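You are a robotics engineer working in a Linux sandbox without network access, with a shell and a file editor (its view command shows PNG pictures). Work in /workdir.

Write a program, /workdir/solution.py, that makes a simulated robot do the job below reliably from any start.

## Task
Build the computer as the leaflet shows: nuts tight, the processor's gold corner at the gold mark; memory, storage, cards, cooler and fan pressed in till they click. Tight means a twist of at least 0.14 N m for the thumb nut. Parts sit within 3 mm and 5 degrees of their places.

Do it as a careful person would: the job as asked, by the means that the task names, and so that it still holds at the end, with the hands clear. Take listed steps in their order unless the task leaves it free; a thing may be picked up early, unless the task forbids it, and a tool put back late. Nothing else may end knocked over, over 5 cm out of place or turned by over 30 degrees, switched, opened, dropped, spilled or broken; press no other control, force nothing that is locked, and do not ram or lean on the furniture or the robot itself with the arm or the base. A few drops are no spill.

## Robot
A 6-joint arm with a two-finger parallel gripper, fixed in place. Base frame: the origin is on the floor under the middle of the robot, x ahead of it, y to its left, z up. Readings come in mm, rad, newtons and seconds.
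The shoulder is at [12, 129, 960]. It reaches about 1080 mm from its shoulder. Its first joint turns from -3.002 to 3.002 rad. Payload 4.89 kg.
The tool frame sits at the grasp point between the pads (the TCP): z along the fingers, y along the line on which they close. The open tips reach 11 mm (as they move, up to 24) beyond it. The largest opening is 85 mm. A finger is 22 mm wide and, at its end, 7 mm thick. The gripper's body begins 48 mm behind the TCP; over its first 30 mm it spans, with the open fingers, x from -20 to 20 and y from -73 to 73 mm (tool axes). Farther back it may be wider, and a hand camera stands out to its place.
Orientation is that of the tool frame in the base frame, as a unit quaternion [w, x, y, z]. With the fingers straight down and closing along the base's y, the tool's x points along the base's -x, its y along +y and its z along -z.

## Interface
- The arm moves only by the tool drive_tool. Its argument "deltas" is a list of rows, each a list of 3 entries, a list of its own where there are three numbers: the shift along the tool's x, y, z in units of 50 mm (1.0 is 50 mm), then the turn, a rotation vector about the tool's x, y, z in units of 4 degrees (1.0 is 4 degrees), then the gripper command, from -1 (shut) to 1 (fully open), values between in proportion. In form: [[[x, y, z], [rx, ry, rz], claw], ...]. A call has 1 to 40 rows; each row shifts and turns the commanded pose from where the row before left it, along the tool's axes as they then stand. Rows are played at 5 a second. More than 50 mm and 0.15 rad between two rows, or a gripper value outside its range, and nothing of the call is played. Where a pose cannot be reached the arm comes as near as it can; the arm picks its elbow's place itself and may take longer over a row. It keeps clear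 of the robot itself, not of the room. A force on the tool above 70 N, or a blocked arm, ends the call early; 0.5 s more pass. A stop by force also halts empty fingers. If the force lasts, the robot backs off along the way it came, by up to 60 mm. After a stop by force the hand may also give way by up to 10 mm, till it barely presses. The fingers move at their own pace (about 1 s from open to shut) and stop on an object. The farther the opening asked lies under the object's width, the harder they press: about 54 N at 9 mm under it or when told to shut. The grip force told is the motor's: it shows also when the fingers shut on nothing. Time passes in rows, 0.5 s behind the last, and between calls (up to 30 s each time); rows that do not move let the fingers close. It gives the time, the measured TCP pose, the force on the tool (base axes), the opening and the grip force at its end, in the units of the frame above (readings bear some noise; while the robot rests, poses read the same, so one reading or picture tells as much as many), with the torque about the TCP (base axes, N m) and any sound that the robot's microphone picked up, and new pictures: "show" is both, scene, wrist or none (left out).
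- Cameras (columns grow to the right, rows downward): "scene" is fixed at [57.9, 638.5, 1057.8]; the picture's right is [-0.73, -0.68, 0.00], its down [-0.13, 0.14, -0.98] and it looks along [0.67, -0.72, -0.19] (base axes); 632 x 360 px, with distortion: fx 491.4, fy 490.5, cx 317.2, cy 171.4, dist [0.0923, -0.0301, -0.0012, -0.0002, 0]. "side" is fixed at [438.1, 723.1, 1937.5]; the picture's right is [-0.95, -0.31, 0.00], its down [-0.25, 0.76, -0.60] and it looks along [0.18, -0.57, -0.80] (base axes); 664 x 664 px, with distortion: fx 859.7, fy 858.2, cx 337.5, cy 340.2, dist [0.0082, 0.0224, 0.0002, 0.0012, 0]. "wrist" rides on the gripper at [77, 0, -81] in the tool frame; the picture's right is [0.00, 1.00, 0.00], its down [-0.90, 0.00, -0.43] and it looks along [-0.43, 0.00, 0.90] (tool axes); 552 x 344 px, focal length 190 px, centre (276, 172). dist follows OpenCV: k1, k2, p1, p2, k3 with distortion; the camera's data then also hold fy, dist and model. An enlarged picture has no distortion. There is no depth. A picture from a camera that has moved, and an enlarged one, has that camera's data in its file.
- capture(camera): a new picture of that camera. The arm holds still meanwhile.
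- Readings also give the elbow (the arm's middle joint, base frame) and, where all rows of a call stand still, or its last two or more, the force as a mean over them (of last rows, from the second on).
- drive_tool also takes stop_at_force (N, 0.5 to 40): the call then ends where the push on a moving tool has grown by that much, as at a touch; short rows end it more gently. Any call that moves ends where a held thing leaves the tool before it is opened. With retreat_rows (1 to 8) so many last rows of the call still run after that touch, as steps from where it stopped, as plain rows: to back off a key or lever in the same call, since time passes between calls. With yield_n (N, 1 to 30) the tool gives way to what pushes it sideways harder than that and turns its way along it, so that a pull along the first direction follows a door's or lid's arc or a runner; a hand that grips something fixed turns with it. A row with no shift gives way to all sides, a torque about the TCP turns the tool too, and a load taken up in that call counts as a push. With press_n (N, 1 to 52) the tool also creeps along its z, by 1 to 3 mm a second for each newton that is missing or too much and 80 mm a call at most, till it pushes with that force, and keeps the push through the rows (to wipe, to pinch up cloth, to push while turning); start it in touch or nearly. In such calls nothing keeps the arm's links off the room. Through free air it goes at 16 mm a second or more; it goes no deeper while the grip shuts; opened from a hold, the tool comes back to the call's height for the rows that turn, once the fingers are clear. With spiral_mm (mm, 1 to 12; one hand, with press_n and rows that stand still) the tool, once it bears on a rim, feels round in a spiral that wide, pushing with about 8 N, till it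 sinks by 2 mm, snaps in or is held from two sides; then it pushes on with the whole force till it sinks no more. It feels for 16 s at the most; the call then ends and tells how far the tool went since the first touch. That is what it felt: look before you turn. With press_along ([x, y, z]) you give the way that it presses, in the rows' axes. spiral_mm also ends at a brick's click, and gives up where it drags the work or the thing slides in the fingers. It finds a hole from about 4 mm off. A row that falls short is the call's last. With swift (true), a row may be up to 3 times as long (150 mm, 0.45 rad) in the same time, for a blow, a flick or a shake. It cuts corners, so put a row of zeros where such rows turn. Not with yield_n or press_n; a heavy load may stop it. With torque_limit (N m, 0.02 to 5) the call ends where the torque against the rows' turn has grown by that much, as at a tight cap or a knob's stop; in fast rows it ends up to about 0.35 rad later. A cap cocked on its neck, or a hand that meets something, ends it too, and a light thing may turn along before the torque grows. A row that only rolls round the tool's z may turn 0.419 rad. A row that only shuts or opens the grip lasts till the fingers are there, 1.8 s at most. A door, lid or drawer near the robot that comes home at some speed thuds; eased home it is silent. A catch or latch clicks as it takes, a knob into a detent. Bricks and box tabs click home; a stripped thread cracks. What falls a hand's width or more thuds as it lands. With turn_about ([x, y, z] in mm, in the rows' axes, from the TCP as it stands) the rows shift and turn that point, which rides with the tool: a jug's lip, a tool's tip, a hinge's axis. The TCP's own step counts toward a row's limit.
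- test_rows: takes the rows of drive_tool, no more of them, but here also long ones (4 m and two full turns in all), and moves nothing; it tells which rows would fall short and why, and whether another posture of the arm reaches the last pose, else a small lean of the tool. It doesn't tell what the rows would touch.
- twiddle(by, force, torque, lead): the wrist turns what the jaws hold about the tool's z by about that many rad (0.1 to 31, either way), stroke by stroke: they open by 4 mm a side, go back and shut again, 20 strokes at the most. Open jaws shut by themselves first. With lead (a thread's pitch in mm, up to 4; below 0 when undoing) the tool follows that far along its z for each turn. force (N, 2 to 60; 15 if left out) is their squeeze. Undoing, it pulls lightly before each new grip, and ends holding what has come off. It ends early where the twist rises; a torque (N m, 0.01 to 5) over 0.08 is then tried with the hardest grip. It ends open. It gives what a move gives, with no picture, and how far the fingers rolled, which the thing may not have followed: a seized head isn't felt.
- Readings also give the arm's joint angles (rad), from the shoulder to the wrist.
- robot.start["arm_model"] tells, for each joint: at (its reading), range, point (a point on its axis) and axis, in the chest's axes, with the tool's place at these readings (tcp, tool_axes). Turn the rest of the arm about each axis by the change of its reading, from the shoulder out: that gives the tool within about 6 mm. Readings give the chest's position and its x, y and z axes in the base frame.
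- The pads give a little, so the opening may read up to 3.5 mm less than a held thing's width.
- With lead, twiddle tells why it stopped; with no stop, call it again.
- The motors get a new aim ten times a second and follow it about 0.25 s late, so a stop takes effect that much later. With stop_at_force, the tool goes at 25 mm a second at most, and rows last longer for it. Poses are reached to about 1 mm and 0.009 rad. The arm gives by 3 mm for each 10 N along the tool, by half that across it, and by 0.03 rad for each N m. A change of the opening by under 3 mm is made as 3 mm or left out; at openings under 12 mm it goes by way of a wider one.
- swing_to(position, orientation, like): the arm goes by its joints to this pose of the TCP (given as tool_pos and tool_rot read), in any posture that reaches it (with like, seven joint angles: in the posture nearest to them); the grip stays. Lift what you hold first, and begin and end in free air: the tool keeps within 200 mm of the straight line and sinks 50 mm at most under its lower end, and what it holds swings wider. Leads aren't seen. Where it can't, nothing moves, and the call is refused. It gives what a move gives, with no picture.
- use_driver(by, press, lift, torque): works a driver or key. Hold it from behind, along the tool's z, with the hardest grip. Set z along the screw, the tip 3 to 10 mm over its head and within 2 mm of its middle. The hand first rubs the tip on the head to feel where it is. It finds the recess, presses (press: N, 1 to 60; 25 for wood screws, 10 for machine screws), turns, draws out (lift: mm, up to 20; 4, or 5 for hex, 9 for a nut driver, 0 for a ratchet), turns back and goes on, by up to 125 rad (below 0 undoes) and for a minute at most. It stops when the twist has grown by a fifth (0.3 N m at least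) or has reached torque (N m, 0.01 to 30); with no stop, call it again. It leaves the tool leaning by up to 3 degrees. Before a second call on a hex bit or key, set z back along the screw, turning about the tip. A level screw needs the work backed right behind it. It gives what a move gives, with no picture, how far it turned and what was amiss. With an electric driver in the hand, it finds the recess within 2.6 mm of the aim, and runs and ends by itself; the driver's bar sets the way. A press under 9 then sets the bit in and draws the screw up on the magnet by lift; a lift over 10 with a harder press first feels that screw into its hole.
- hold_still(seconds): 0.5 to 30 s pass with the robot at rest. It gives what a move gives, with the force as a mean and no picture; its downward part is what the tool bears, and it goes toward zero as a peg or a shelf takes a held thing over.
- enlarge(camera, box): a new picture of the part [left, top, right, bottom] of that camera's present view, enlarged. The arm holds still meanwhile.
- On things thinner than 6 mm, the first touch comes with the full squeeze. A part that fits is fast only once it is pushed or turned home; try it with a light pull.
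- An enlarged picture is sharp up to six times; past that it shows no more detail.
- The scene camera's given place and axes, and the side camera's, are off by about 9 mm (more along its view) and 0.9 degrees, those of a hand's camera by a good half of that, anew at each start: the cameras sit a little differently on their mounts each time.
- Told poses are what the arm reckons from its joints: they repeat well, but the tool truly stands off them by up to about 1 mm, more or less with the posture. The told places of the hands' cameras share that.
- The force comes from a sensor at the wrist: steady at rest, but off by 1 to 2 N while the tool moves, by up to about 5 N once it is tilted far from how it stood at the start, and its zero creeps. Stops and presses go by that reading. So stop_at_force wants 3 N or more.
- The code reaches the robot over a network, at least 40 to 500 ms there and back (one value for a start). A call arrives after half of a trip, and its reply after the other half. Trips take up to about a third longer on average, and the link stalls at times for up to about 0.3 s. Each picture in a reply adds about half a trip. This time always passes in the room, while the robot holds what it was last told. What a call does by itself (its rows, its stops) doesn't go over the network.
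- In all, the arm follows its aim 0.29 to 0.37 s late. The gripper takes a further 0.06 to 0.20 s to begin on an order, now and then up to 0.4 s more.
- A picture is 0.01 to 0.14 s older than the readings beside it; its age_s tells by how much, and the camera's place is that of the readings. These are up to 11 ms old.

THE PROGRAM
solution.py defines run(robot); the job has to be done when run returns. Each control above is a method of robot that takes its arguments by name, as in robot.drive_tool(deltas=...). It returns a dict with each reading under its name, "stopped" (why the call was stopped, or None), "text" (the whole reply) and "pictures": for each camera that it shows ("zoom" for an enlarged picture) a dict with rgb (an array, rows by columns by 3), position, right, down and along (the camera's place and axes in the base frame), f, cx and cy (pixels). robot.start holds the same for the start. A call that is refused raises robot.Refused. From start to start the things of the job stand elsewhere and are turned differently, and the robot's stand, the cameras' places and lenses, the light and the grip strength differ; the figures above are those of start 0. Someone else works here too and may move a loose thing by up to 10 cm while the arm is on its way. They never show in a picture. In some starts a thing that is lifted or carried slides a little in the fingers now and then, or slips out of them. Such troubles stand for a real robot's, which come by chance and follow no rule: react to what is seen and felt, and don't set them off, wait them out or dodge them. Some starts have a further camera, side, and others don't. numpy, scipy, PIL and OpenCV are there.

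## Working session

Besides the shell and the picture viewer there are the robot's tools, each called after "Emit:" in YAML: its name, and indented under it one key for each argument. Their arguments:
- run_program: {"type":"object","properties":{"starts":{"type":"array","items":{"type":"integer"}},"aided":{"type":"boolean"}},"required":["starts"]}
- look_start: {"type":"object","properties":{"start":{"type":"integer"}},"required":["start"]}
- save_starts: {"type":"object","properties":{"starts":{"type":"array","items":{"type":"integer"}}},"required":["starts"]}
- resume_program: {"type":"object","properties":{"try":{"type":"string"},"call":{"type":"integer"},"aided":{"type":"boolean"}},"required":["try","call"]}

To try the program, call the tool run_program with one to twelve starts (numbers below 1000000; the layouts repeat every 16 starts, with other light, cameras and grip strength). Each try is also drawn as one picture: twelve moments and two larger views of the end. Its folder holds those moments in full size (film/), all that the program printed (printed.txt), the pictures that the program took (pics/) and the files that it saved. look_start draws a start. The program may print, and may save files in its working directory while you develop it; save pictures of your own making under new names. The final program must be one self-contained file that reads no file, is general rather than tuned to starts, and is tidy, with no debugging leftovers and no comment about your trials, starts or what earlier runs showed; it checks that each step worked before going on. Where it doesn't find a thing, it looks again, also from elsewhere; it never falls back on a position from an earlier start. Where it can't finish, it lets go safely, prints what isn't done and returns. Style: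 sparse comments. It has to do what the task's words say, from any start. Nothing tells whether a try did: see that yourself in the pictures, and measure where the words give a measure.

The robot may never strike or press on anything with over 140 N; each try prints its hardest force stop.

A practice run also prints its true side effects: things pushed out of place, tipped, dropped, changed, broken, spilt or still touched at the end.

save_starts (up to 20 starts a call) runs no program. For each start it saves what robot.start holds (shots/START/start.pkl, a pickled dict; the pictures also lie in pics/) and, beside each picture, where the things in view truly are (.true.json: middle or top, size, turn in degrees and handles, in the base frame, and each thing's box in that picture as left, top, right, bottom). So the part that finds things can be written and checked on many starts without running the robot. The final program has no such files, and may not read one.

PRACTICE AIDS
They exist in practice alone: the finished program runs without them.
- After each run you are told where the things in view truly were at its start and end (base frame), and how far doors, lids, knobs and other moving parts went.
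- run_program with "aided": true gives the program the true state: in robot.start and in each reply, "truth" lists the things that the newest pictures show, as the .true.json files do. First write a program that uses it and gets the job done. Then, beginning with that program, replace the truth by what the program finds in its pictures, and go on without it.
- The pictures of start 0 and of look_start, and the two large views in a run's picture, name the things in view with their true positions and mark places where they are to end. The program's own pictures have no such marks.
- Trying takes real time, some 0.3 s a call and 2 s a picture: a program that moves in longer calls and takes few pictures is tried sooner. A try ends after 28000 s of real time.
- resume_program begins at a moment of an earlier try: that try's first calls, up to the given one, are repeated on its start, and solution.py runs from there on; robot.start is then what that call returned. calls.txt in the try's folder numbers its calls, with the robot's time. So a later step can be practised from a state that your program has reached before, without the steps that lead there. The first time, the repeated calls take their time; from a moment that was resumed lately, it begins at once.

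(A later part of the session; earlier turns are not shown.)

Emit:
run_program:
  starts: [66,82,70,86,77,93,76,68,69,72,75,79]
  aided: true

```text
start 66: the program ran to its end; ended at 742 s after 363 calls; force stops 0; side effects: none; picture: runs/024_start66/film.png
truly, at the start (base frame, mm): mainboard middle [887.0, 130.0, 756.0], turned -91.0 degrees; spacer middle [728.0, -35.0, 747.0], turned 127.0 degrees; spacer middle [654.0, -155.0, 747.0], turned 111.0 degrees; spacer middle [780.0, -430.0, 747.0], turned -91.0 degrees; spacer middle [725.0, -87.0, 747.0], turned -125.0 degrees; processor middle [702.0, 25.0, 754.0], turned -90.0 degrees; power supply middle [767.0, -541.0, 781.0], turned 22.0 degrees; drive middle [925.0, -555.0, 778.0], turned 0.0 degrees; thumb nut middle [730.0, -367.0, 747.0], turned -3.0 degrees; thumb nut middle [709.0, -171.0, 747.0], turned 168.0 degrees; thumb nut middle [704.0, -295.0, 747.0], turned 114.0 degrees; thumb nut middle [730.0, -430.0, 747.0], turned -87.0 degrees; storage module middle [670.0, -594.0, 747.0], turned -51.0 degrees; memory stick middle [839.0, -515.0, 761.0], turned 0.0 degrees; memory stick middle [879.0, -515.0, 761.0], turned 0.0 degrees; cooler middle [687.0, 196.0, 782.0], turned 99.0 degrees
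truly, at the end (base frame, mm): mainboard middle [871.0, -155.0, 766.0], turned -90.0 degrees; spacer middle [728.0, -35.0, 747.0], turned 127.0 degrees; spacer middle [654.0, -155.0, 747.0], turned 111.0 degrees; spacer middle [780.0, -430.0, 747.0], turned -91.0 degrees; spacer middle [725.0, -87.0, 747.0], turned -125.0 degrees; processor middle [906.0, -135.0, 757.0], turned -90.0 degrees; power supply middle [873.0, -307.0, 791.0], turned 90.0 degrees; drive middle [925.0, -548.0, 778.0], turned 0.0 degrees; thumb nut middle [730.0, -367.0, 747.0], turned -3.0 degrees; thumb nut middle [709.0, -171.0, 747.0], turned 168.0 degrees; thumb nut middle [704.0, -295.0, 747.0], turned 114.0 degrees; thumb nut middle [730.0, -430.0, 747.0], turned -87.0 degrees; storage module middle [840.0, -131.0, 759.0], turned -90.0 degrees; memory stick middle [898.0, -205.0, 770.0], turned 90.0 degrees; memory stick middle [898.0, -230.0, 770.0], turned 90.0 degrees; cooler middle [906.0, -139.0, 813.0], turned -90.0 degrees
FAILED fan Failed('fan: it could not be gripped')
FAILED drive Failed('drive: it is stuck in the rack')
done 9 741.9

start 82: the program ran to its end; ended at 898 s after 388 calls; force stops 0; side effects: none; picture: runs/024_start82/film.png
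truly, at the start (base frame, mm): mainboard middle [887.0, 130.0, 756.0], turned -91.0 degrees; spacer middle [728.0, -35.0, 747.0], turned 127.0 degrees; spacer middle [654.0, -155.0, 747.0], turned 111.0 degrees; spacer middle [780.0, -430.0, 747.0], turned -91.0 degrees; spacer middle [725.0, -87.0, 747.0], turned -125.0 degrees; processor middle [702.0, 25.0, 754.0], turned -90.0 degrees; power supply middle [767.0, -541.0, 781.0], turned 22.0 degrees; drive middle [925.0, -555.0, 778.0], turned 0.0 degrees; thumb nut middle [730.0, -367.0, 747.0], turned -3.0 degrees; thumb nut middle [709.0, -171.0, 747.0], turned 168.0 degrees; thumb nut middle [704.0, -295.0, 747.0], turned 114.0 degrees; thumb nut middle [730.0, -430.0, 747.0], turned -87.0 degrees; storage module middle [670.0, -594.0, 747.0], turned -51.0 degrees; memory stick middle [839.0, -515.0, 761.0], turned 0.0 degrees; memory stick middle [879.0, -515.0, 761.0], turned 0.0 degrees; cooler middle [687.0, 196.0, 782.0], turned 99.0 degrees
truly, at the end (base frame, mm): mainboard middle [871.0, -155.0, 766.0], turned -90.0 degrees; spacer middle [728.0, -35.0, 747.0], turned 127.0 degrees; spacer middle [654.0, -155.0, 747.0], turned 111.0 degrees; spacer middle [780.0, -430.0, 747.0], turned -91.0 degrees; spacer middle [725.0, -87.0, 747.0], turned -125.0 degrees; processor middle [906.0, -134.0, 757.0], turned -90.0 degrees; power supply middle [872.0, -308.0, 791.0], turned 90.0 degrees; drive middle [925.0, -552.0, 778.0], turned 0.0 degrees; thumb nut middle [730.0, -367.0, 747.0], turned -3.0 degrees; thumb nut middle [709.0, -171.0, 747.0], turned 168.0 degrees; thumb nut middle [704.0, -295.0, 747.0], turned 114.0 degrees; thumb nut middle [730.0, -430.0, 747.0], turned -87.0 degrees; storage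 module middle [840.0, -130.0, 759.0], turned -90.0 degrees; memory stick middle [898.0, -205.0, 770.0], turned 90.0 degrees; memory stick middle [898.0, -230.0, 770.0], turned 90.0 degrees; cooler middle [906.0, -138.0, 813.0], turned -90.0 degrees
FAILED fan Failed('fan: it could not be gripped')
FAILED drive Failed('drive: it is stuck in the rack')
done 9 897.8

start 70: the program ran to its end; ended at 801 s after 357 calls; force stops 0; side effects: none; picture: runs/024_start70/film.png
truly, at the start (base frame, mm): mainboard middle [937.0, 210.0, 756.0], turned -90.0 degrees; spacer middle [799.0, 191.0, 747.0], turned -5.0 degrees; spacer middle [698.0, 190.0, 747.0], turned 21.0 degrees; spacer middle [752.0, 65.0, 747.0], turned -132.0 degrees; spacer middle [785.0, -2.0, 747.0], turned 1.0 degrees; processor middle [752.0, 125.0, 754.0], turned -90.0 degrees; power supply middle [815.0, -406.0, 781.0], turned 11.0 degrees; drive middle [975.0, -455.0, 778.0], turned 0.0 degrees; thumb nut middle [743.0, -74.0, 747.0], turned 138.0 degrees; thumb nut middle [738.0, -138.0, 747.0], turned 52.0 degrees; thumb nut middle [779.0, -200.0, 747.0], turned -175.0 degrees; thumb nut middle [739.0, -217.0, 747.0], turned 162.0 degrees; storage module middle [723.0, -532.0, 747.0], turned 13.0 degrees; memory stick middle [889.0, -415.0, 761.0], turned 0.0 degrees; memory stick middle [929.0, -415.0, 761.0], turned 0.0 degrees; cooler middle [745.0, 275.0, 782.0], turned -177.0 degrees
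truly, at the end (base frame, mm): mainboard middle [922.0, -54.0, 766.0], turned -90.0 degrees; spacer middle [799.0, 191.0, 747.0], turned -5.0 degrees; spacer middle [698.0, 190.0, 747.0], turned 21.0 degrees; spacer middle [752.0, 65.0, 747.0], turned -132.0 degrees; spacer middle [785.0, -2.0, 747.0], turned 1.0 degrees; processor middle [957.0, -34.0, 757.0], turned -90.0 degrees; power supply middle [922.0, -208.0, 791.0], turned 90.0 degrees; drive middle [975.0, -452.0, 778.0], turned 0.0 degrees; thumb nut middle [743.0, -74.0, 747.0], turned 138.0 degrees; thumb nut middle [738.0, -138.0, 747.0], turned 52.0 degrees; thumb nut middle [779.0, -200.0, 747.0], turned -175.0 degrees; thumb nut middle [739.0, -217.0, 747.0], turned 162.0 degrees; storage module middle [891.0, -29.0, 759.0], turned 90.0 degrees; memory stick middle [948.0, -104.0, 770.0], turned 90.0 degrees; memory stick middle [948.0, -129.0, 770.0], turned 90.0 degrees; cooler middle [957.0, -38.0, 813.0], turned -90.0 degrees
FAILED network card Failed('network card: it is stuck in the rack')
FAILED graphics card Failed('graphics card: it was not found')
FAILED drive Failed('drive: it is stuck in the rack')
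done 8 801.4

start 86: the program ran to its end; ended at 987 s after 392 calls; force stops 0; side effects: none; picture: runs/024_start86/film.png
truly, at the start (base frame, mm): mainboard middle [937.0, 210.0, 756.0], turned -90.0 degrees; spacer middle [799.0, 191.0, 747.0], turned -5.0 degrees; spacer middle [698.0, 190.0, 747.0], turned 21.0 degrees; spacer middle [752.0, 65.0, 747.0], turned -132.0 degrees; spacer middle [785.0, -2.0, 747.0], turned 1.0 degrees; processor middle [752.0, 125.0, 754.0], turned -90.0 degrees; power supply middle [815.0, -406.0, 781.0], turned 11.0 degrees; drive middle [975.0, -455.0, 778.0], turned 0.0 degrees; thumb nut middle [743.0, -74.0, 747.0], turned 138.0 degrees; thumb nut middle [738.0, -138.0, 747.0], turned 52.0 degrees; thumb nut middle [779.0, -200.0, 747.0], turned -175.0 degrees; thumb nut middle [739.0, -217.0, 747.0], turned 162.0 degrees; storage module middle [723.0, -532.0, 747.0], turned 13.0 degrees; memory stick middle [889.0, -415.0, 761.0], turned 0.0 degrees; memory stick middle [929.0, -415.0, 761.0], turned 0.0 degrees; cooler middle [745.0, 275.0, 782.0], turned -177.0 degrees
truly, at the end (base frame, mm): mainboard middle [923.0, -56.0, 766.0], turned -90.0 degrees; spacer middle [799.0, 191.0, 747.0], turned -5.0 degrees; spacer middle [698.0, 190.0, 747.0], turned 21.0 degrees; spacer middle [752.0, 65.0, 747.0], turned -132.0 degrees; spacer middle [783.0, -3.0, 747.0], turned 1.0 degrees; processor middle [958.0, -36.0, 757.0], turned -90.0 degrees; power supply middle [922.0, -208.0, 791.0], turned 90.0 degrees; drive middle [922.0, -263.0, 785.0], turned 90.0 degrees; thumb nut middle [743.0, -74.0, 747.0], turned 138.0 degrees; thumb nut middle [738.0, -138.0, 747.0], turned 52.0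 degrees; thumb nut middle [779.0, -200.0, 747.0], turned -175.0 degrees; thumb nut middle [739.0, -217.0, 747.0], turned 162.0 degrees; storage module middle [892.0, -31.0, 759.0], turned 90.0 degrees; memory stick middle [949.0, -106.0, 770.0], turned 90.0 degrees; memory stick middle [949.0, -131.0, 770.0], turned 90.0 degrees; cooler middle [958.0, -39.0, 813.0], turned -90.0 degrees
FAILED network card Failed('network card: it is stuck in the rack')
FAILED graphics card Failed('graphics card: found no way to grip it')
done 9 986.7

start 77: the program ran to its end; ended at 105 s after 43 calls; force stops 0; side effects: none; picture: runs/024_start77/film.png
truly, at the start (base frame, mm): mainboard middle [924.0, 149.0, 756.0], turned -95.0 degrees; spacer middle [837.0, 338.0, 747.0], turned -152.0 degrees; spacer middle [661.0, 23.0, 747.0], turned 68.0 degrees; spacer middle [653.0, -390.0, 747.0], turned 37.0 degrees; spacer middle [721.0, 14.0, 747.0], turned -35.0 degrees; processor middle [702.0, 75.0, 754.0], turned -90.0 degrees; power supply middle [756.0, -489.0, 781.0], turned 3.0 degrees; drive middle [925.0, -505.0, 778.0], turned 0.0 degrees; thumb nut middle [706.0, -169.0, 747.0], turned 115.0 degrees; thumb nut middle [728.0, -364.0, 747.0], turned 85.0 degrees; thumb nut middle [705.0, -236.0, 747.0], turned -136.0 degrees; thumb nut middle [646.0, -305.0, 747.0], turned -98.0 degrees; storage module middle [685.0, -499.0, 747.0], turned -73.0 degrees; memory stick middle [839.0, -465.0, 761.0], turned 0.0 degrees; memory stick middle [879.0, -465.0, 761.0], turned 0.0 degrees; cooler middle [685.0, 314.0, 782.0], turned 171.0 degrees
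truly, at the end (base frame, mm): mainboard middle [985.0, 165.0, 756.0], turned -95.0 degrees; spacer middle [837.0, 338.0, 747.0], turned -152.0 degrees; spacer middle [661.0, 23.0, 747.0], turned 68.0 degrees; spacer middle [653.0, -390.0, 747.0], turned 37.0 degrees; spacer middle [721.0, 14.0, 747.0], turned -35.0 degrees; processor middle [702.0, 75.0, 754.0], turned -90.0 degrees; power supply middle [756.0, -489.0, 781.0], turned 3.0 degrees; drive middle [925.0, -505.0, 778.0], turned 0.0 degrees; thumb nut middle [706.0, -169.0, 747.0], turned 115.0 degrees; thumb nut middle [728.0, -364.0, 747.0], turned 85.0 degrees; thumb nut middle [705.0, -236.0, 747.0], turned -136.0 degrees; thumb nut middle [646.0, -305.0, 747.0], turned -98.0 degrees; storage module middle [685.0, -499.0, 747.0], turned -73.0 degrees; memory stick middle [839.0, -465.0, 761.0], turned 0.0 degrees; memory stick middle [879.0, -465.0, 761.0], turned 0.0 degrees; cooler middle [685.0, 314.0, 782.0], turned 171.0 degrees
FAILED mainboard Failed('mainboard: found no free way')

start 93: the program ran to its end; ended at 790 s after 320 calls; force stops 0; side effects: none; picture: runs/024_start93/film.png
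truly, at the start (base frame, mm): mainboard middle [924.0, 149.0, 756.0], turned -95.0 degrees; spacer middle [837.0, 338.0, 747.0], turned -152.0 degrees; spacer middle [661.0, 23.0, 747.0], turned 68.0 degrees; spacer middle [653.0, -390.0, 747.0], turned 37.0 degrees; spacer middle [721.0, 14.0, 747.0], turned -35.0 degrees; processor middle [702.0, 75.0, 754.0], turned -90.0 degrees; power supply middle [756.0, -489.0, 781.0], turned 3.0 degrees; drive middle [925.0, -505.0, 778.0], turned 0.0 degrees; thumb nut middle [706.0, -169.0, 747.0], turned 115.0 degrees; thumb nut middle [728.0, -364.0, 747.0], turned 85.0 degrees; thumb nut middle [705.0, -236.0, 747.0], turned -136.0 degrees; thumb nut middle [646.0, -305.0, 747.0], turned -98.0 degrees; storage module middle [685.0, -499.0, 747.0], turned -73.0 degrees; memory stick middle [839.0, -465.0, 761.0], turned 0.0 degrees; memory stick middle [879.0, -465.0, 761.0], turned 0.0 degrees; cooler middle [685.0, 314.0, 782.0], turned 171.0 degrees
truly, at the end (base frame, mm): mainboard middle [872.0, -106.0, 766.0], turned -90.0 degrees; spacer middle [837.0, 338.0, 747.0], turned -152.0 degrees; spacer middle [661.0, 23.0, 747.0], turned 68.0 degrees; spacer middle [653.0, -390.0, 747.0], turned 37.0 degrees; spacer middle [721.0, 14.0, 747.0], turned -35.0 degrees; processor middle [907.0, -86.0, 757.0], turned -90.0 degrees; power supply middle [872.0, -259.0, 791.0], turned 90.0 degrees; drive middle [872.0, -313.0, 785.0], turned 90.0 degrees; thumb nut middle [706.0, -169.0, 747.0], turned 115.0 degrees; thumb nut middle [728.0, -364.0, 747.0], turned 85.0 degrees; thumb nut middle [705.0, -236.0, 747.0], turned -136.0 degrees; thumb nut middle [646.0, -305.0, 747.0], turned -98.0 degrees; storage module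 middle [841.0, -81.0, 759.0], turned -90.0 degrees; memory stick middle [898.0, -156.0, 770.0], turned 90.0 degrees; memory stick middle [898.0, -181.0, 770.0], turned 90.0 degrees; cooler middle [907.0, -89.0, 813.0], turned -90.0 degrees
FAILED graphics card Failed('graphics card: it was not found')
done 10 789.5

start 76: the program ran to its end; ended at 842 s after 403 calls; force stops 0; side effects: none; picture: runs/024_start76/film.png
truly, at the start (base frame, mm): mainboard middle [738.0, -246.0, 756.0], turned 50.0 degrees; spacer middle [461.0, -166.0, 747.0], turned -10.0 degrees; spacer middle [369.0, -332.0, 747.0], turned 128.0 degrees; spacer middle [298.0, -600.0, 747.0], turned 167.0 degrees; spacer middle [267.0, -383.0, 747.0], turned 68.0 degrees; processor middle [514.0, -196.0, 754.0], turned -135.0 degrees; power supply middle [114.0, -607.0, 781.0], turned -42.0 degrees; drive middle [262.0, -764.0, 778.0], turned -45.0 degrees; thumb nut middle [299.0, -416.0, 747.0], turned 16.0 degrees; thumb nut middle [237.0, -502.0, 747.0], turned 113.0 degrees; thumb nut middle [229.0, -452.0, 747.0], turned -138.0 degrees; thumb nut middle [218.0, -548.0, 747.0], turned 9.0 degrees; storage module middle [208.0, -821.0, 747.0], turned 139.0 degrees; memory stick middle [229.0, -674.0, 761.0], turned -45.0 degrees; memory stick middle [257.0, -703.0, 761.0], turned -45.0 degrees; cooler middle [662.0, -44.0, 782.0], turned 154.0 degrees
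truly, at the end (base frame, mm): mainboard middle [507.0, -443.0, 766.0], turned -135.0 degrees; spacer middle [461.0, -166.0, 747.0], turned -10.0 degrees; spacer middle [369.0, -332.0, 747.0], turned 128.0 degrees; spacer middle [298.0, -600.0, 747.0], turned 167.0 degrees; spacer middle [267.0, -383.0, 747.0], turned 68.0 degrees; processor middle [545.0, -453.0, 757.0], turned -135.0 degrees; power supply middle [399.0, -551.0, 791.0], turned 45.0 degrees; drive middle [360.0, -590.0, 785.0], turned 45.0 degrees; thumb nut middle [299.0, -416.0, 747.0], turned 16.0 degrees; thumb nut middle [237.0, -502.0, 747.0], turned 113.0 degrees; thumb nut middle [229.0, -452.0, 747.0], turned -138.0 degrees; thumb nut middle [218.0, -548.0, 747.0], turned 9.0 degrees; storage module middle [502.0, -403.0, 759.0], turned 45.0 degrees; memory stick middle [490.0, -497.0, 770.0], turned 45.0 degrees; memory stick middle [472.0, -514.0, 770.0], turned 45.0 degrees; cooler middle [543.0, -456.0, 813.0], turned -134.0 degrees
FAILED processor Failed('processor: it could not be gripped')
done 10 841.6

start 68: the program ran to its end; ended at 814 s after 370 calls; force stops 0; side effects: none; picture: runs/024_start68/film.png
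truly, at the start (base frame, mm): mainboard middle [917.0, 259.0, 756.0], turned -93.0 degrees; spacer middle [668.0, 33.0, 747.0], turned -122.0 degrees; spacer middle [1018.0, 26.0, 747.0], turned -126.0 degrees; spacer middle [752.0, -268.0, 747.0], turned 91.0 degrees; spacer middle [707.0, 117.0, 747.0], turned 154.0 degrees; processor middle [702.0, 175.0, 754.0], turned -90.0 degrees; power supply middle [779.0, -369.0, 781.0], turned 3.0 degrees; drive middle [925.0, -405.0, 778.0], turned 0.0 degrees; thumb nut middle [678.0, -20.0, 747.0], turned 154.0 degrees; thumb nut middle [725.0, -100.0, 747.0], turned -153.0 degrees; thumb nut middle [708.0, -219.0, 747.0], turned 134.0 degrees; thumb nut middle [640.0, -188.0, 747.0], turned 179.0 degrees; storage module middle [697.0, -374.0, 747.0], turned -74.0 degrees; memory stick middle [839.0, -365.0, 761.0], turned 0.0 degrees; memory stick middle [879.0, -365.0, 761.0], turned 0.0 degrees; cooler middle [702.0, 377.0, 782.0], turned -57.0 degrees
truly, at the end (base frame, mm): mainboard middle [871.0, -5.0, 766.0], turned -90.0 degrees; spacer middle [668.0, 33.0, 747.0], turned -122.0 degrees; spacer middle [1018.0, 26.0, 747.0], turned -126.0 degrees; spacer middle [752.0, -268.0, 747.0], turned 91.0 degrees; spacer middle [707.0, 117.0, 747.0], turned 154.0 degrees; processor middle [906.0, 15.0, 757.0], turned -90.0 degrees; power supply middle [872.0, -158.0, 791.0], turned 90.0 degrees; drive middle [872.0, -213.0, 785.0], turned 90.0 degrees; thumb nut middle [678.0, -20.0, 747.0], turned 154.0 degrees; thumb nut middle [725.0, -100.0, 747.0], turned -153.0 degrees; thumb nut middle [708.0, -219.0, 747.0], turned 134.0 degrees; thumb nut middle [640.0, -188.0, 747.0], turned 179.0 degrees; storage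 module middle [840.0, 20.0, 759.0], turned -90.0 degrees; memory stick middle [897.0, -55.0, 770.0], turned 90.0 degrees; memory stick middle [897.0, -80.0, 770.0], turned 90.0 degrees; cooler middle [906.0, 11.0, 813.0], turned -90.0 degrees
FAILED fan Failed('fan: it could not be gripped')
done 10 814.0

start 69: the program ran to its end; ended at 571 s after 298 calls; force stops 0; side effects: none; picture: runs/024_start69/film.png
truly, at the start (base frame, mm): mainboard middle [795.0, 224.0, 756.0], turned -178.0 degrees; spacer middle [868.0, -128.0, 747.0], turned 163.0 degrees; spacer middle [527.0, -166.0, 747.0], turned -37.0 degrees; spacer middle [535.0, -66.0, 747.0], turned 18.0 degrees; spacer middle [575.0, -276.0, 747.0], turned 103.0 degrees; processor middle [552.0, 75.0, 754.0], turned -90.0 degrees; power supply middle [635.0, -432.0, 781.0], turned 0.0 degrees; drive middle [775.0, -505.0, 778.0], turned 0.0 degrees; thumb nut middle [550.0, -110.0, 747.0], turned -146.0 degrees; thumb nut middle [538.0, -208.0, 747.0], turned -114.0 degrees; thumb nut middle [546.0, -357.0, 747.0], turned 174.0 degrees; thumb nut middle [525.0, -433.0, 747.0], turned -131.0 degrees; storage module middle [557.0, -556.0, 747.0], turned 155.0 degrees; memory stick middle [689.0, -465.0, 761.0], turned 0.0 degrees; memory stick middle [729.0, -465.0, 761.0], turned 0.0 degrees; cooler middle [513.0, 170.0, 782.0], turned 96.0 degrees
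truly, at the end (base frame, mm): mainboard middle [717.0, -105.0, 766.0], turned -89.0 degrees; spacer middle [868.0, -128.0, 747.0], turned 163.0 degrees; spacer middle [527.0, -166.0, 747.0], turned -37.0 degrees; spacer middle [535.0, -66.0, 747.0], turned 18.0 degrees; spacer middle [575.0, -276.0, 747.0], turned 103.0 degrees; processor middle [752.0, -84.0, 757.0], turned -89.0 degrees; power supply middle [721.0, -259.0, 791.0], turned 91.0 degrees; drive middle [722.0, -314.0, 785.0], turned 91.0 degrees; thumb nut middle [550.0, -110.0, 747.0], turned -146.0 degrees; thumb nut middle [538.0, -208.0, 747.0], turned -114.0 degrees; thumb nut middle [546.0, -357.0, 747.0], turned 174.0 degrees; thumb nut middle [525.0, -433.0, 747.0], turned -131.0 degrees; storage module middle [686.0, -81.0, 759.0], turned 91.0 degrees; memory stick middle [744.0, -155.0, 770.0], turned 91.0 degrees; memory stick middle [745.0, -180.0, 770.0], turned 91.0 degrees; cooler middle [752.0, -88.0, 813.0], turned -89.0 degrees
done 11 571.2

start 72: the program ran to its end; ended at 619 s after 331 calls; force stops 0; side effects: none; picture: runs/024_start72/film.png
truly, at the start (base frame, mm): mainboard middle [824.0, 144.0, 756.0], turned 176.0 degrees; spacer middle [563.0, -167.0, 747.0], turned -69.0 degrees; spacer middle [542.0, -131.0, 747.0], turned 96.0 degrees; spacer middle [624.0, 138.0, 747.0], turned 40.0 degrees; spacer middle [553.0, -357.0, 747.0], turned -95.0 degrees; processor middle [552.0, 25.0, 754.0], turned -90.0 degrees; power supply middle [624.0, -494.0, 781.0], turned -169.0 degrees; drive middle [775.0, -555.0, 778.0], turned 0.0 degrees; thumb nut middle [530.0, -207.0, 747.0], turned 0.0 degrees; thumb nut middle [523.0, -264.0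, 747.0], turned 166.0 degrees; thumb nut middle [490.0, -323.0, 747.0], turned -108.0 degrees; thumb nut middle [527.0, -466.0, 747.0], turned 1.0 degrees; storage module middle [561.0, -633.0, 747.0], turned 149.0 degrees; memory stick middle [689.0, -515.0, 761.0], turned 0.0 degrees; memory stick middle [729.0, -515.0, 761.0], turned 0.0 degrees; cooler middle [545.0, 254.0, 782.0], turned 122.0 degrees
truly, at the end (base frame, mm): mainboard middle [721.0, -155.0, 766.0], turned -90.0 degrees; spacer middle [563.0, -167.0, 747.0], turned -69.0 degrees; spacer middle [542.0, -131.0, 747.0], turned 96.0 degrees; spacer middle [624.0, 138.0, 747.0], turned 40.0 degrees; spacer middle [553.0, -357.0, 747.0], turned -95.0 degrees; processor middle [756.0, -135.0, 757.0], turned -90.0 degrees; power supply middle [722.0, -308.0, 791.0], turned -90.0 degrees; drive middle [722.0, -363.0, 785.0], turned 90.0 degrees; thumb nut middle [530.0, -207.0, 747.0], turned 0.0 degrees; thumb nut middle [523.0, -264.0, 747.0], turned 166.0 degrees; thumb nut middle [490.0, -323.0, 747.0], turned -108.0 degrees; thumb nut middle [527.0, -466.0, 747.0], turned 1.0 degrees; storage module middle [690.0, -130.0, 759.0], turned 90.0 degrees; memory stick middle [747.0, -205.0, 770.0], turned 90.0 degrees; memory stick middle [747.0, -230.0, 770.0], turned 90.0 degrees; cooler middle [756.0, -139.0, 813.0], turned -90.0 degrees
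FAILED fan Failed('fan: it could not be gripped')
done 10 619.3

start 75: the program ran to its end; ended at 1461 s after 508 calls; force stops 2, the hardest at 81 N; side effects: pc nut0 on the floor; picture: runs/024_start75/film.png
truly, at the start (base frame, mm): mainboard middle [846.0, 139.0, 756.0], turned -89.0 degrees; spacer middle [550.0, -95.0, 747.0], turned -166.0 degrees; spacer middle [503.0, -106.0, 747.0], turned -56.0 degrees; spacer middle [539.0, -458.0, 747.0], turned 163.0 degrees; spacer middle [496.0, -412.0, 747.0], turned 101.0 degrees; processor middle [552.0, 25.0, 754.0], turned -90.0 degrees; power supply middle [615.0, -476.0, 781.0], turned -1.0 degrees; drive middle [775.0, -555.0, 778.0], turned 0.0 degrees; thumb nut middle [536.0, -179.0, 747.0], turned 106.0 degrees; thumb nut middle [564.0, -266.0, 747.0], turned -126.0 degrees; thumb nut middle [503.0, -271.0, 747.0], turned 147.0 degrees; thumb nut middle [578.0, -369.0, 747.0], turned 98.0 degrees; storage module middle [534.0, -622.0, 747.0], turned 52.0 degrees; memory stick middle [689.0, -515.0, 761.0], turned 0.0 degrees; memory stick middle [729.0, -515.0, 761.0], turned 0.0 degrees; cooler middle [659.0, 185.0, 782.0], turned 156.0 degrees
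truly, at the end (base frame, mm): mainboard middle [710.0, -169.0, 781.0], turned -90.0 degrees; spacer middle [528.0, -94.0, 747.0], turned 169.0 degrees; spacer middle [503.0, -106.0, 747.0], turned -56.0 degrees; spacer middle [539.0, -458.0, 747.0], turned 163.0 degrees; spacer middle [496.0, -412.0, 747.0], turned 101.0 degrees; processor middle [745.0, -150.0, 770.0], turned -90.0 degrees; power supply middle [615.0, -476.0, 781.0], turned -1.0 degrees; drive middle [775.0, -555.0, 778.0], turned 0.0 degrees; thumb nut middle [325.0, 105.0, 7.0], turned 91.0 degrees; thumb nut middle [564.0, -266.0, 747.0], turned -126.0 degrees; thumb nut middle [503.0, -271.0, 747.0], turned 147.0 degrees; thumb nut middle [578.0, -369.0, 747.0], turned 98.0 degrees; storage module middle [680.0, -145.0, 771.0], turned 90.0 degrees; memory stick middle [734.0, -215.0, 795.0], turned 90.0 degrees; memory stick middle [738.0, -239.0, 803.0], turned 91.0 degrees; cooler middle [757.0, 73.0, 793.0], turned -90.0 degrees
FAILED memory stick 1 Failed('memory stick 1: it was not found')
FAILED memory stick 2 Failed('memory stick 2: it was not found')
FAILED cooler Failed('cooler: it would not go in')
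FAILED fan ValueError('matmul: Input operand 1 does not have enough dimensions (has 0, gufu
FAILED network card Failed('network card: found no way to grip it')
FAILED graphics card Failed('graphics card: it was not found')
done 3 1460.4

start 79: the program ran to its end; ended at 608 s after 326 calls; force stops 0; side effects: none; picture: runs/024_start79/film.png
truly, at the start (base frame, mm): mainboard middle [833.0, 211.0, 756.0], turned -86.0 degrees; spacer middle [618.0, 60.0, 747.0], turned -176.0 degrees; spacer middle [586.0, 168.0, 747.0], turned 136.0 degrees; spacer middle [632.0, 104.0, 747.0], turned -87.0 degrees; spacer middle [678.0, 39.0, 747.0], turned -164.0 degrees; processor middle [552.0, 75.0, 754.0], turned -90.0 degrees; power supply middle [605.0, -561.0, 781.0], turned 6.0 degrees; drive middle [775.0, -505.0, 778.0], turned 0.0 degrees; thumb nut middle [557.0, -87.0, 747.0], turned -124.0 degrees; thumb nut middle [548.0, -297.0, 747.0], turned -88.0 degrees; thumb nut middle [564.0, -346.0, 747.0], turned 39.0 degrees; thumb nut middle [518.0, -350.0, 747.0], turned -7.0 degrees; storage module middle [581.0, -419.0, 747.0], turned -136.0 degrees; memory stick middle [689.0, -465.0, 761.0], turned 0.0 degrees; memory stick middle [729.0, -465.0, 761.0], turned 0.0 degrees; cooler middle [520.0, 308.0, 782.0], turned -11.0 degrees
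truly, at the end (base frame, mm): mainboard middle [722.0, -104.0, 766.0], turned -90.0 degrees; spacer middle [618.0, 60.0, 747.0], turned -176.0 degrees; spacer middle [586.0, 168.0, 747.0], turned 136.0 degrees; spacer middle [632.0, 104.0, 747.0], turned -87.0 degrees; spacer middle [678.0, 39.0, 747.0], turned -164.0 degrees; processor middle [757.0, -84.0, 757.0], turned -90.0 degrees; power supply middle [723.0, -258.0, 791.0], turned 90.0 degrees; drive middle [722.0, -313.0, 785.0], turned 90.0 degrees; thumb nut middle [557.0, -87.0, 747.0], turned -124.0 degrees; thumb nut middle [548.0, -297.0, 747.0], turned -88.0 degrees; thumb nut middle [564.0, -346.0, 747.0], turned 39.0 degrees; thumb nut middle [518.0, -350.0, 747.0], turned -7.0 degrees; storage module middle [691.0, -79.0, 759.0], turned -90.0 degrees; memory stick middle [748.0, -154.0, 770.0], turned 90.0 degrees; memory stick middle [748.0, -179.0, 770.0], turned 90.0 degrees; cooler middle [757.0, -88.0, 813.0], turned -90.0 degrees
done 11 608.3
```

```bash
cd /workdir && for s in 66 82 70 86 77 93 76 68 69 72 75 79; do echo "== $s $(grep VARIANT runs/024_start$s/log.txt)"; grep -E "^(RESULT|MISHAP|PRESS_ON)" runs/024_start$s/log.txt | sed -E "s/RESULT //; s/ caught / c/; s/ height / /; s/memory stick /m/; s/storage module/stor/; s/processor/cpu/; s/network card/net/; s/graphics card/gpu/; s/power supply/psu/; s/mainboard/mb/; s/Failed//; s/PRESS_ON ([a-z0-9]+) .*/PRESS \1/" | tr '\n' ';' | cut -c1-620; echo; done
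```

```text
== 66 VARIANT shallow False finger True
mb c0 0.8;stor c0 0.9;PRESS stor;cpu c0 0.0;m1 c1 1.2;m2 c1 0.7;cooler c0 2.5;PRESS cooler;MISHAP fan ('it could not be gripped');MISHAP fan ('it could not be gripped');net c1 -0.7;gpu c1 -0.9;MISHAP drive ('it is stuck in the rack');MISHAP drive ('it is stuck in the rack');psu c0 1.6;

== 82 VARIANT shallow False finger True
mb c0 0.7;stor c0 0.9;PRESS stor;cpu c0 -0.0;m1 c1 -0.3;m2 c1 0.8;cooler c0 2.7;PRESS cooler;MISHAP fan ('it could not be gripped');MISHAP fan ('it could not be gripped');net c1 -0.3;gpu c1 3.0;MISHAP drive ('it is stuck in the rack');MISHAP drive ('it is stuck in the rack');MISHAP psu Lost('it slipped from the fingers');psu c0 1.3;

== 70 VARIANT shallow False finger True
mb c0 1.4;stor c0 0.4;PRESS stor;cpu c0 -0.4;m1 c1 1.6;m2 c1 0.8;cooler c0 2.9;PRESS cooler;fan c0 -0.6;PRESS fan;MISHAP net ('it is stuck in the rack');MISHAP net ('it is stuck in the rack');MISHAP gpu Lost('it slipped from the fingers');MISHAP gpu ('it was not found');MISHAP drive ('it is stuck in the rack');MISHAP drive ('it is stuck in the rack');psu c0 1.4;

== 86 VARIANT shallow True finger False
mb c0 1.0;stor c0 1.3;PRESS stor;cpu c0 1.2;m1 c1 0.7;m2 c1 1.1;cooler c1 0.1;fan c1 -1.6;MISHAP net ('it is stuck in the rack');MISHAP net ('it is stuck in the rack');gpu c0 0.4;PRESS gpu;MISHAP gpu ('it would not click');MISHAP gpu ('found no way to grip it');drive c0 0.7;psu c0 1.3;

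== 77 VARIANT shallow True finger True
MISHAP mb ('found no free way');MISHAP mb ('found no free way');

== 93 VARIANT shallow True finger False
mb c0 0.7;stor c0 0.6;PRESS stor;cpu c0 1.1;m1 c1 -0.1;m2 c1 0.7;cooler c1 0.9;fan c1 0.8;net c1 -0.7;gpu c0 0.6;PRESS gpu;MISHAP gpu ('it would not click');MISHAP gpu ('it was not found');drive c0 1.2;psu c0 0.3;

== 76 VARIANT shallow True finger False
mb c0 2.1;stor c0 0.5;PRESS stor;cpu c0 -0.1;MISHAP cpu ('it is not in its seat');MISHAP cpu ('it could not be gripped');m1 c1 -0.0;m2 c1 -0.7;cooler c1 0.7;fan c1 1.2;net c1 1.7;gpu c1 -0.4;drive c0 0.2;MISHAP psu Lost('it slipped from the fingers');psu c0 0.5;

== 68 VARIANT shallow True finger False
mb c0 1.2;stor c0 1.4;PRESS stor;cpu c0 0.3;MISHAP m1 ('it is stuck in the rack');m1 c1 -1.1;m2 c1 0.2;cooler c1 0.7;MISHAP fan ('it could not be gripped');MISHAP fan ('it could not be gripped');net c1 0.7;gpu c1 -1.5;drive c0 -0.4;psu c0 0.8;

== 69 VARIANT shallow True finger False
mb c0 1.5;MISHAP mb ('it is not in its seat');mb c0 2.1;stor c1 -2.5;cpu c0 0.7;m1 c1 -0.8;m2 c1 -0.7;cooler c1 1.1;fan c1 1.0;net c1 -2.0;gpu c1 -2.0;drive c0 0.0;psu c0 -0.2;

== 72 VARIANT shallow True finger False
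mb c0 1.6;stor c0 1.3;PRESS stor;cpu c0 0.5;m1 c1 -0.8;m2 c1 -0.6;cooler c1 1.0;MISHAP fan ('it could not be gripped');MISHAP fan ('it could not be gripped');net c1 -1.0;gpu c1 -0.2;drive c0 0.3;psu c0 1.2;

== 75 VARIANT shallow False finger False
mb c0 1.3;stor c1 0.5;cpu c0 0.8;MISHAP m1 ('the arm was stopped on its way');MISHAP m1 ('it was not found');MISHAP m2 ('the arm was stopped on its way');MISHAP m2 ('it was not found');cooler c0 18.6;cooler c0 18.5;cooler c0 18.2;cooler c0 18.3;MISHAP cooler ('it would not go in');cooler c0 20.9;cooler c0 21.1;cooler c0 19.8;cooler c0 19.8;MISHAP cooler ('it would not go in');MISHAP fan ('it could not be gripped');net c0 17.4;net c0 14.2;net c0 11.6;net c0 16.7;MISHAP net ('it would not go in');MISHAP net ('found no way to grip it');gpu c0 16.2;gpu c0 16.2;gpu c0 15.6;gpu c0 15.8;MISHAP gpu ('it would not go in')

== 79 VARIANT shallow False finger False
mb c0 1.7;stor c1 -3.6;cpu c0 0.9;m1 c1 0.7;MISHAP m2 Lost('it slipped from the fingers');m2 c1 0.2;cooler c1 0.9;fan c1 1.4;net c1 -0.8;gpu c1 0.1;drive c0 -0.1;psu c0 -0.5;
```

```bash
cd /workdir; ls; wc -l src/*; cat mk.sh; cat exp/common.py exp/all.py exp/short.py
```

```text
__pycache__
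cal
ctx.py
dev.py
edit.py
exp
exp_head.py
hv.py
ins.py
mk.sh
ms.py
ov.py
pics
runs
shots
show.sh
show2.sh
solution.py
sp.py
src
src_v1
src_v2
src_v3
src_v4
start0
tr.py
tri.py
util.py
    91 src/a_base.py
   395 src/b_vision.py
   246 src/c_parts.py
   313 src/d_arm.py
   228 src/e_bench.py
   198 src/f_grips.py
   418 src/g_hands.py
   357 src/h_job.py
    63 src/z_dev.py
  2309 total
#!/bin/bash
# mk.sh exp.py [checkpoint.pkl] : dev build = src + dev layer + experiment (overrides run); STATE holds the checkpoint
cat src/[a-z]_*.py > solution.py
if [ -n "$2" ]; then python3 -c "import zlib,base64;print('STATE=%r'%base64.b64encode(zlib.compress(open('$2','rb').read())))" >> solution.py; else echo "STATE=None" >> solution.py; fi
cat exp/common.py $1 >> solution.py; python3 -m py_compile solution.py
import traceback
def begin(robot):
    d=unpack(STATE) if STATE else None
    b=Builder(Counting(robot))
    if d: restore(b,d)
    return b,b.arm,b.bench.parts,{s.name:s for s in b.seats}
def attempt(b,seat):
    say('START',seat.name)
    try:
        b.complete(seat); return True
    except Exception as e:
        say('FAILED',seat.name,repr(e)); checkpoint(b,'failed'); print('FAILED',seat.name,repr(e)[:80])
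        if not isinstance(e,Failed): say(traceback.format_exc())
        try: b.withdraw()
        except Exception: say(traceback.format_exc())
        b.bench.parts[seat.name].fixed=True; b.due=b.arm.caught
        return False
def now(b): return float(b.arm.text.split('\n')[0][6:])
def seeded(robot): return np.random.default_rng(int(abs(robot.start['pictures']['scene']['position'][0])*100))
def shortcut(b,S):
    b.survey(); checkpoint(b,'surveyed')
    S['mainboard'].T=np.eye(4); S['mainboard'].depth=STUD_TOP
    return attempt(b,S['mainboard'])
def run(robot):
    b,arm,P,S=begin(robot)
    if not STATE: b.survey(); checkpoint(b,'surveyed')
    for s in b.seats:
        if s not in b.done and not attempt(b,s) and s.name in('mainboard',): break
    b.withdraw(); say('END',len(b.done)); print('done',len(b.done))
TRIES=2; OFFSETS=OFFSETS[:4]
def run(robot):
    b,arm,P,S=begin(robot); rng=seeded(robot)
    shallow,finger=rng.random(2)<.5; say('VARIANT shallow',shallow,'finger',finger)
    if shallow:
        old=Place.leans
        Place.leans=lambda s,T,g: old(s,T,g)[:1 if s.part.kind in('graphics card','drive') and g.point[2]<60 else None]
    if finger:
        drive=b.drive_in
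        b.drive_in=lambda seat,goal,idle: None if seat.clicks and b.height(goal)<seat.inside else drive(seat,goal,idle)
    if not shortcut(b,S): return
    for s in b.seats[9:]:
        if now(b)<1000 or s.name in('graphics card','drive') and now(b)<1150: attempt(b,s)
    b.withdraw(); say('END',len(b.done),now(b)); print('done',len(b.done),now(b))
```

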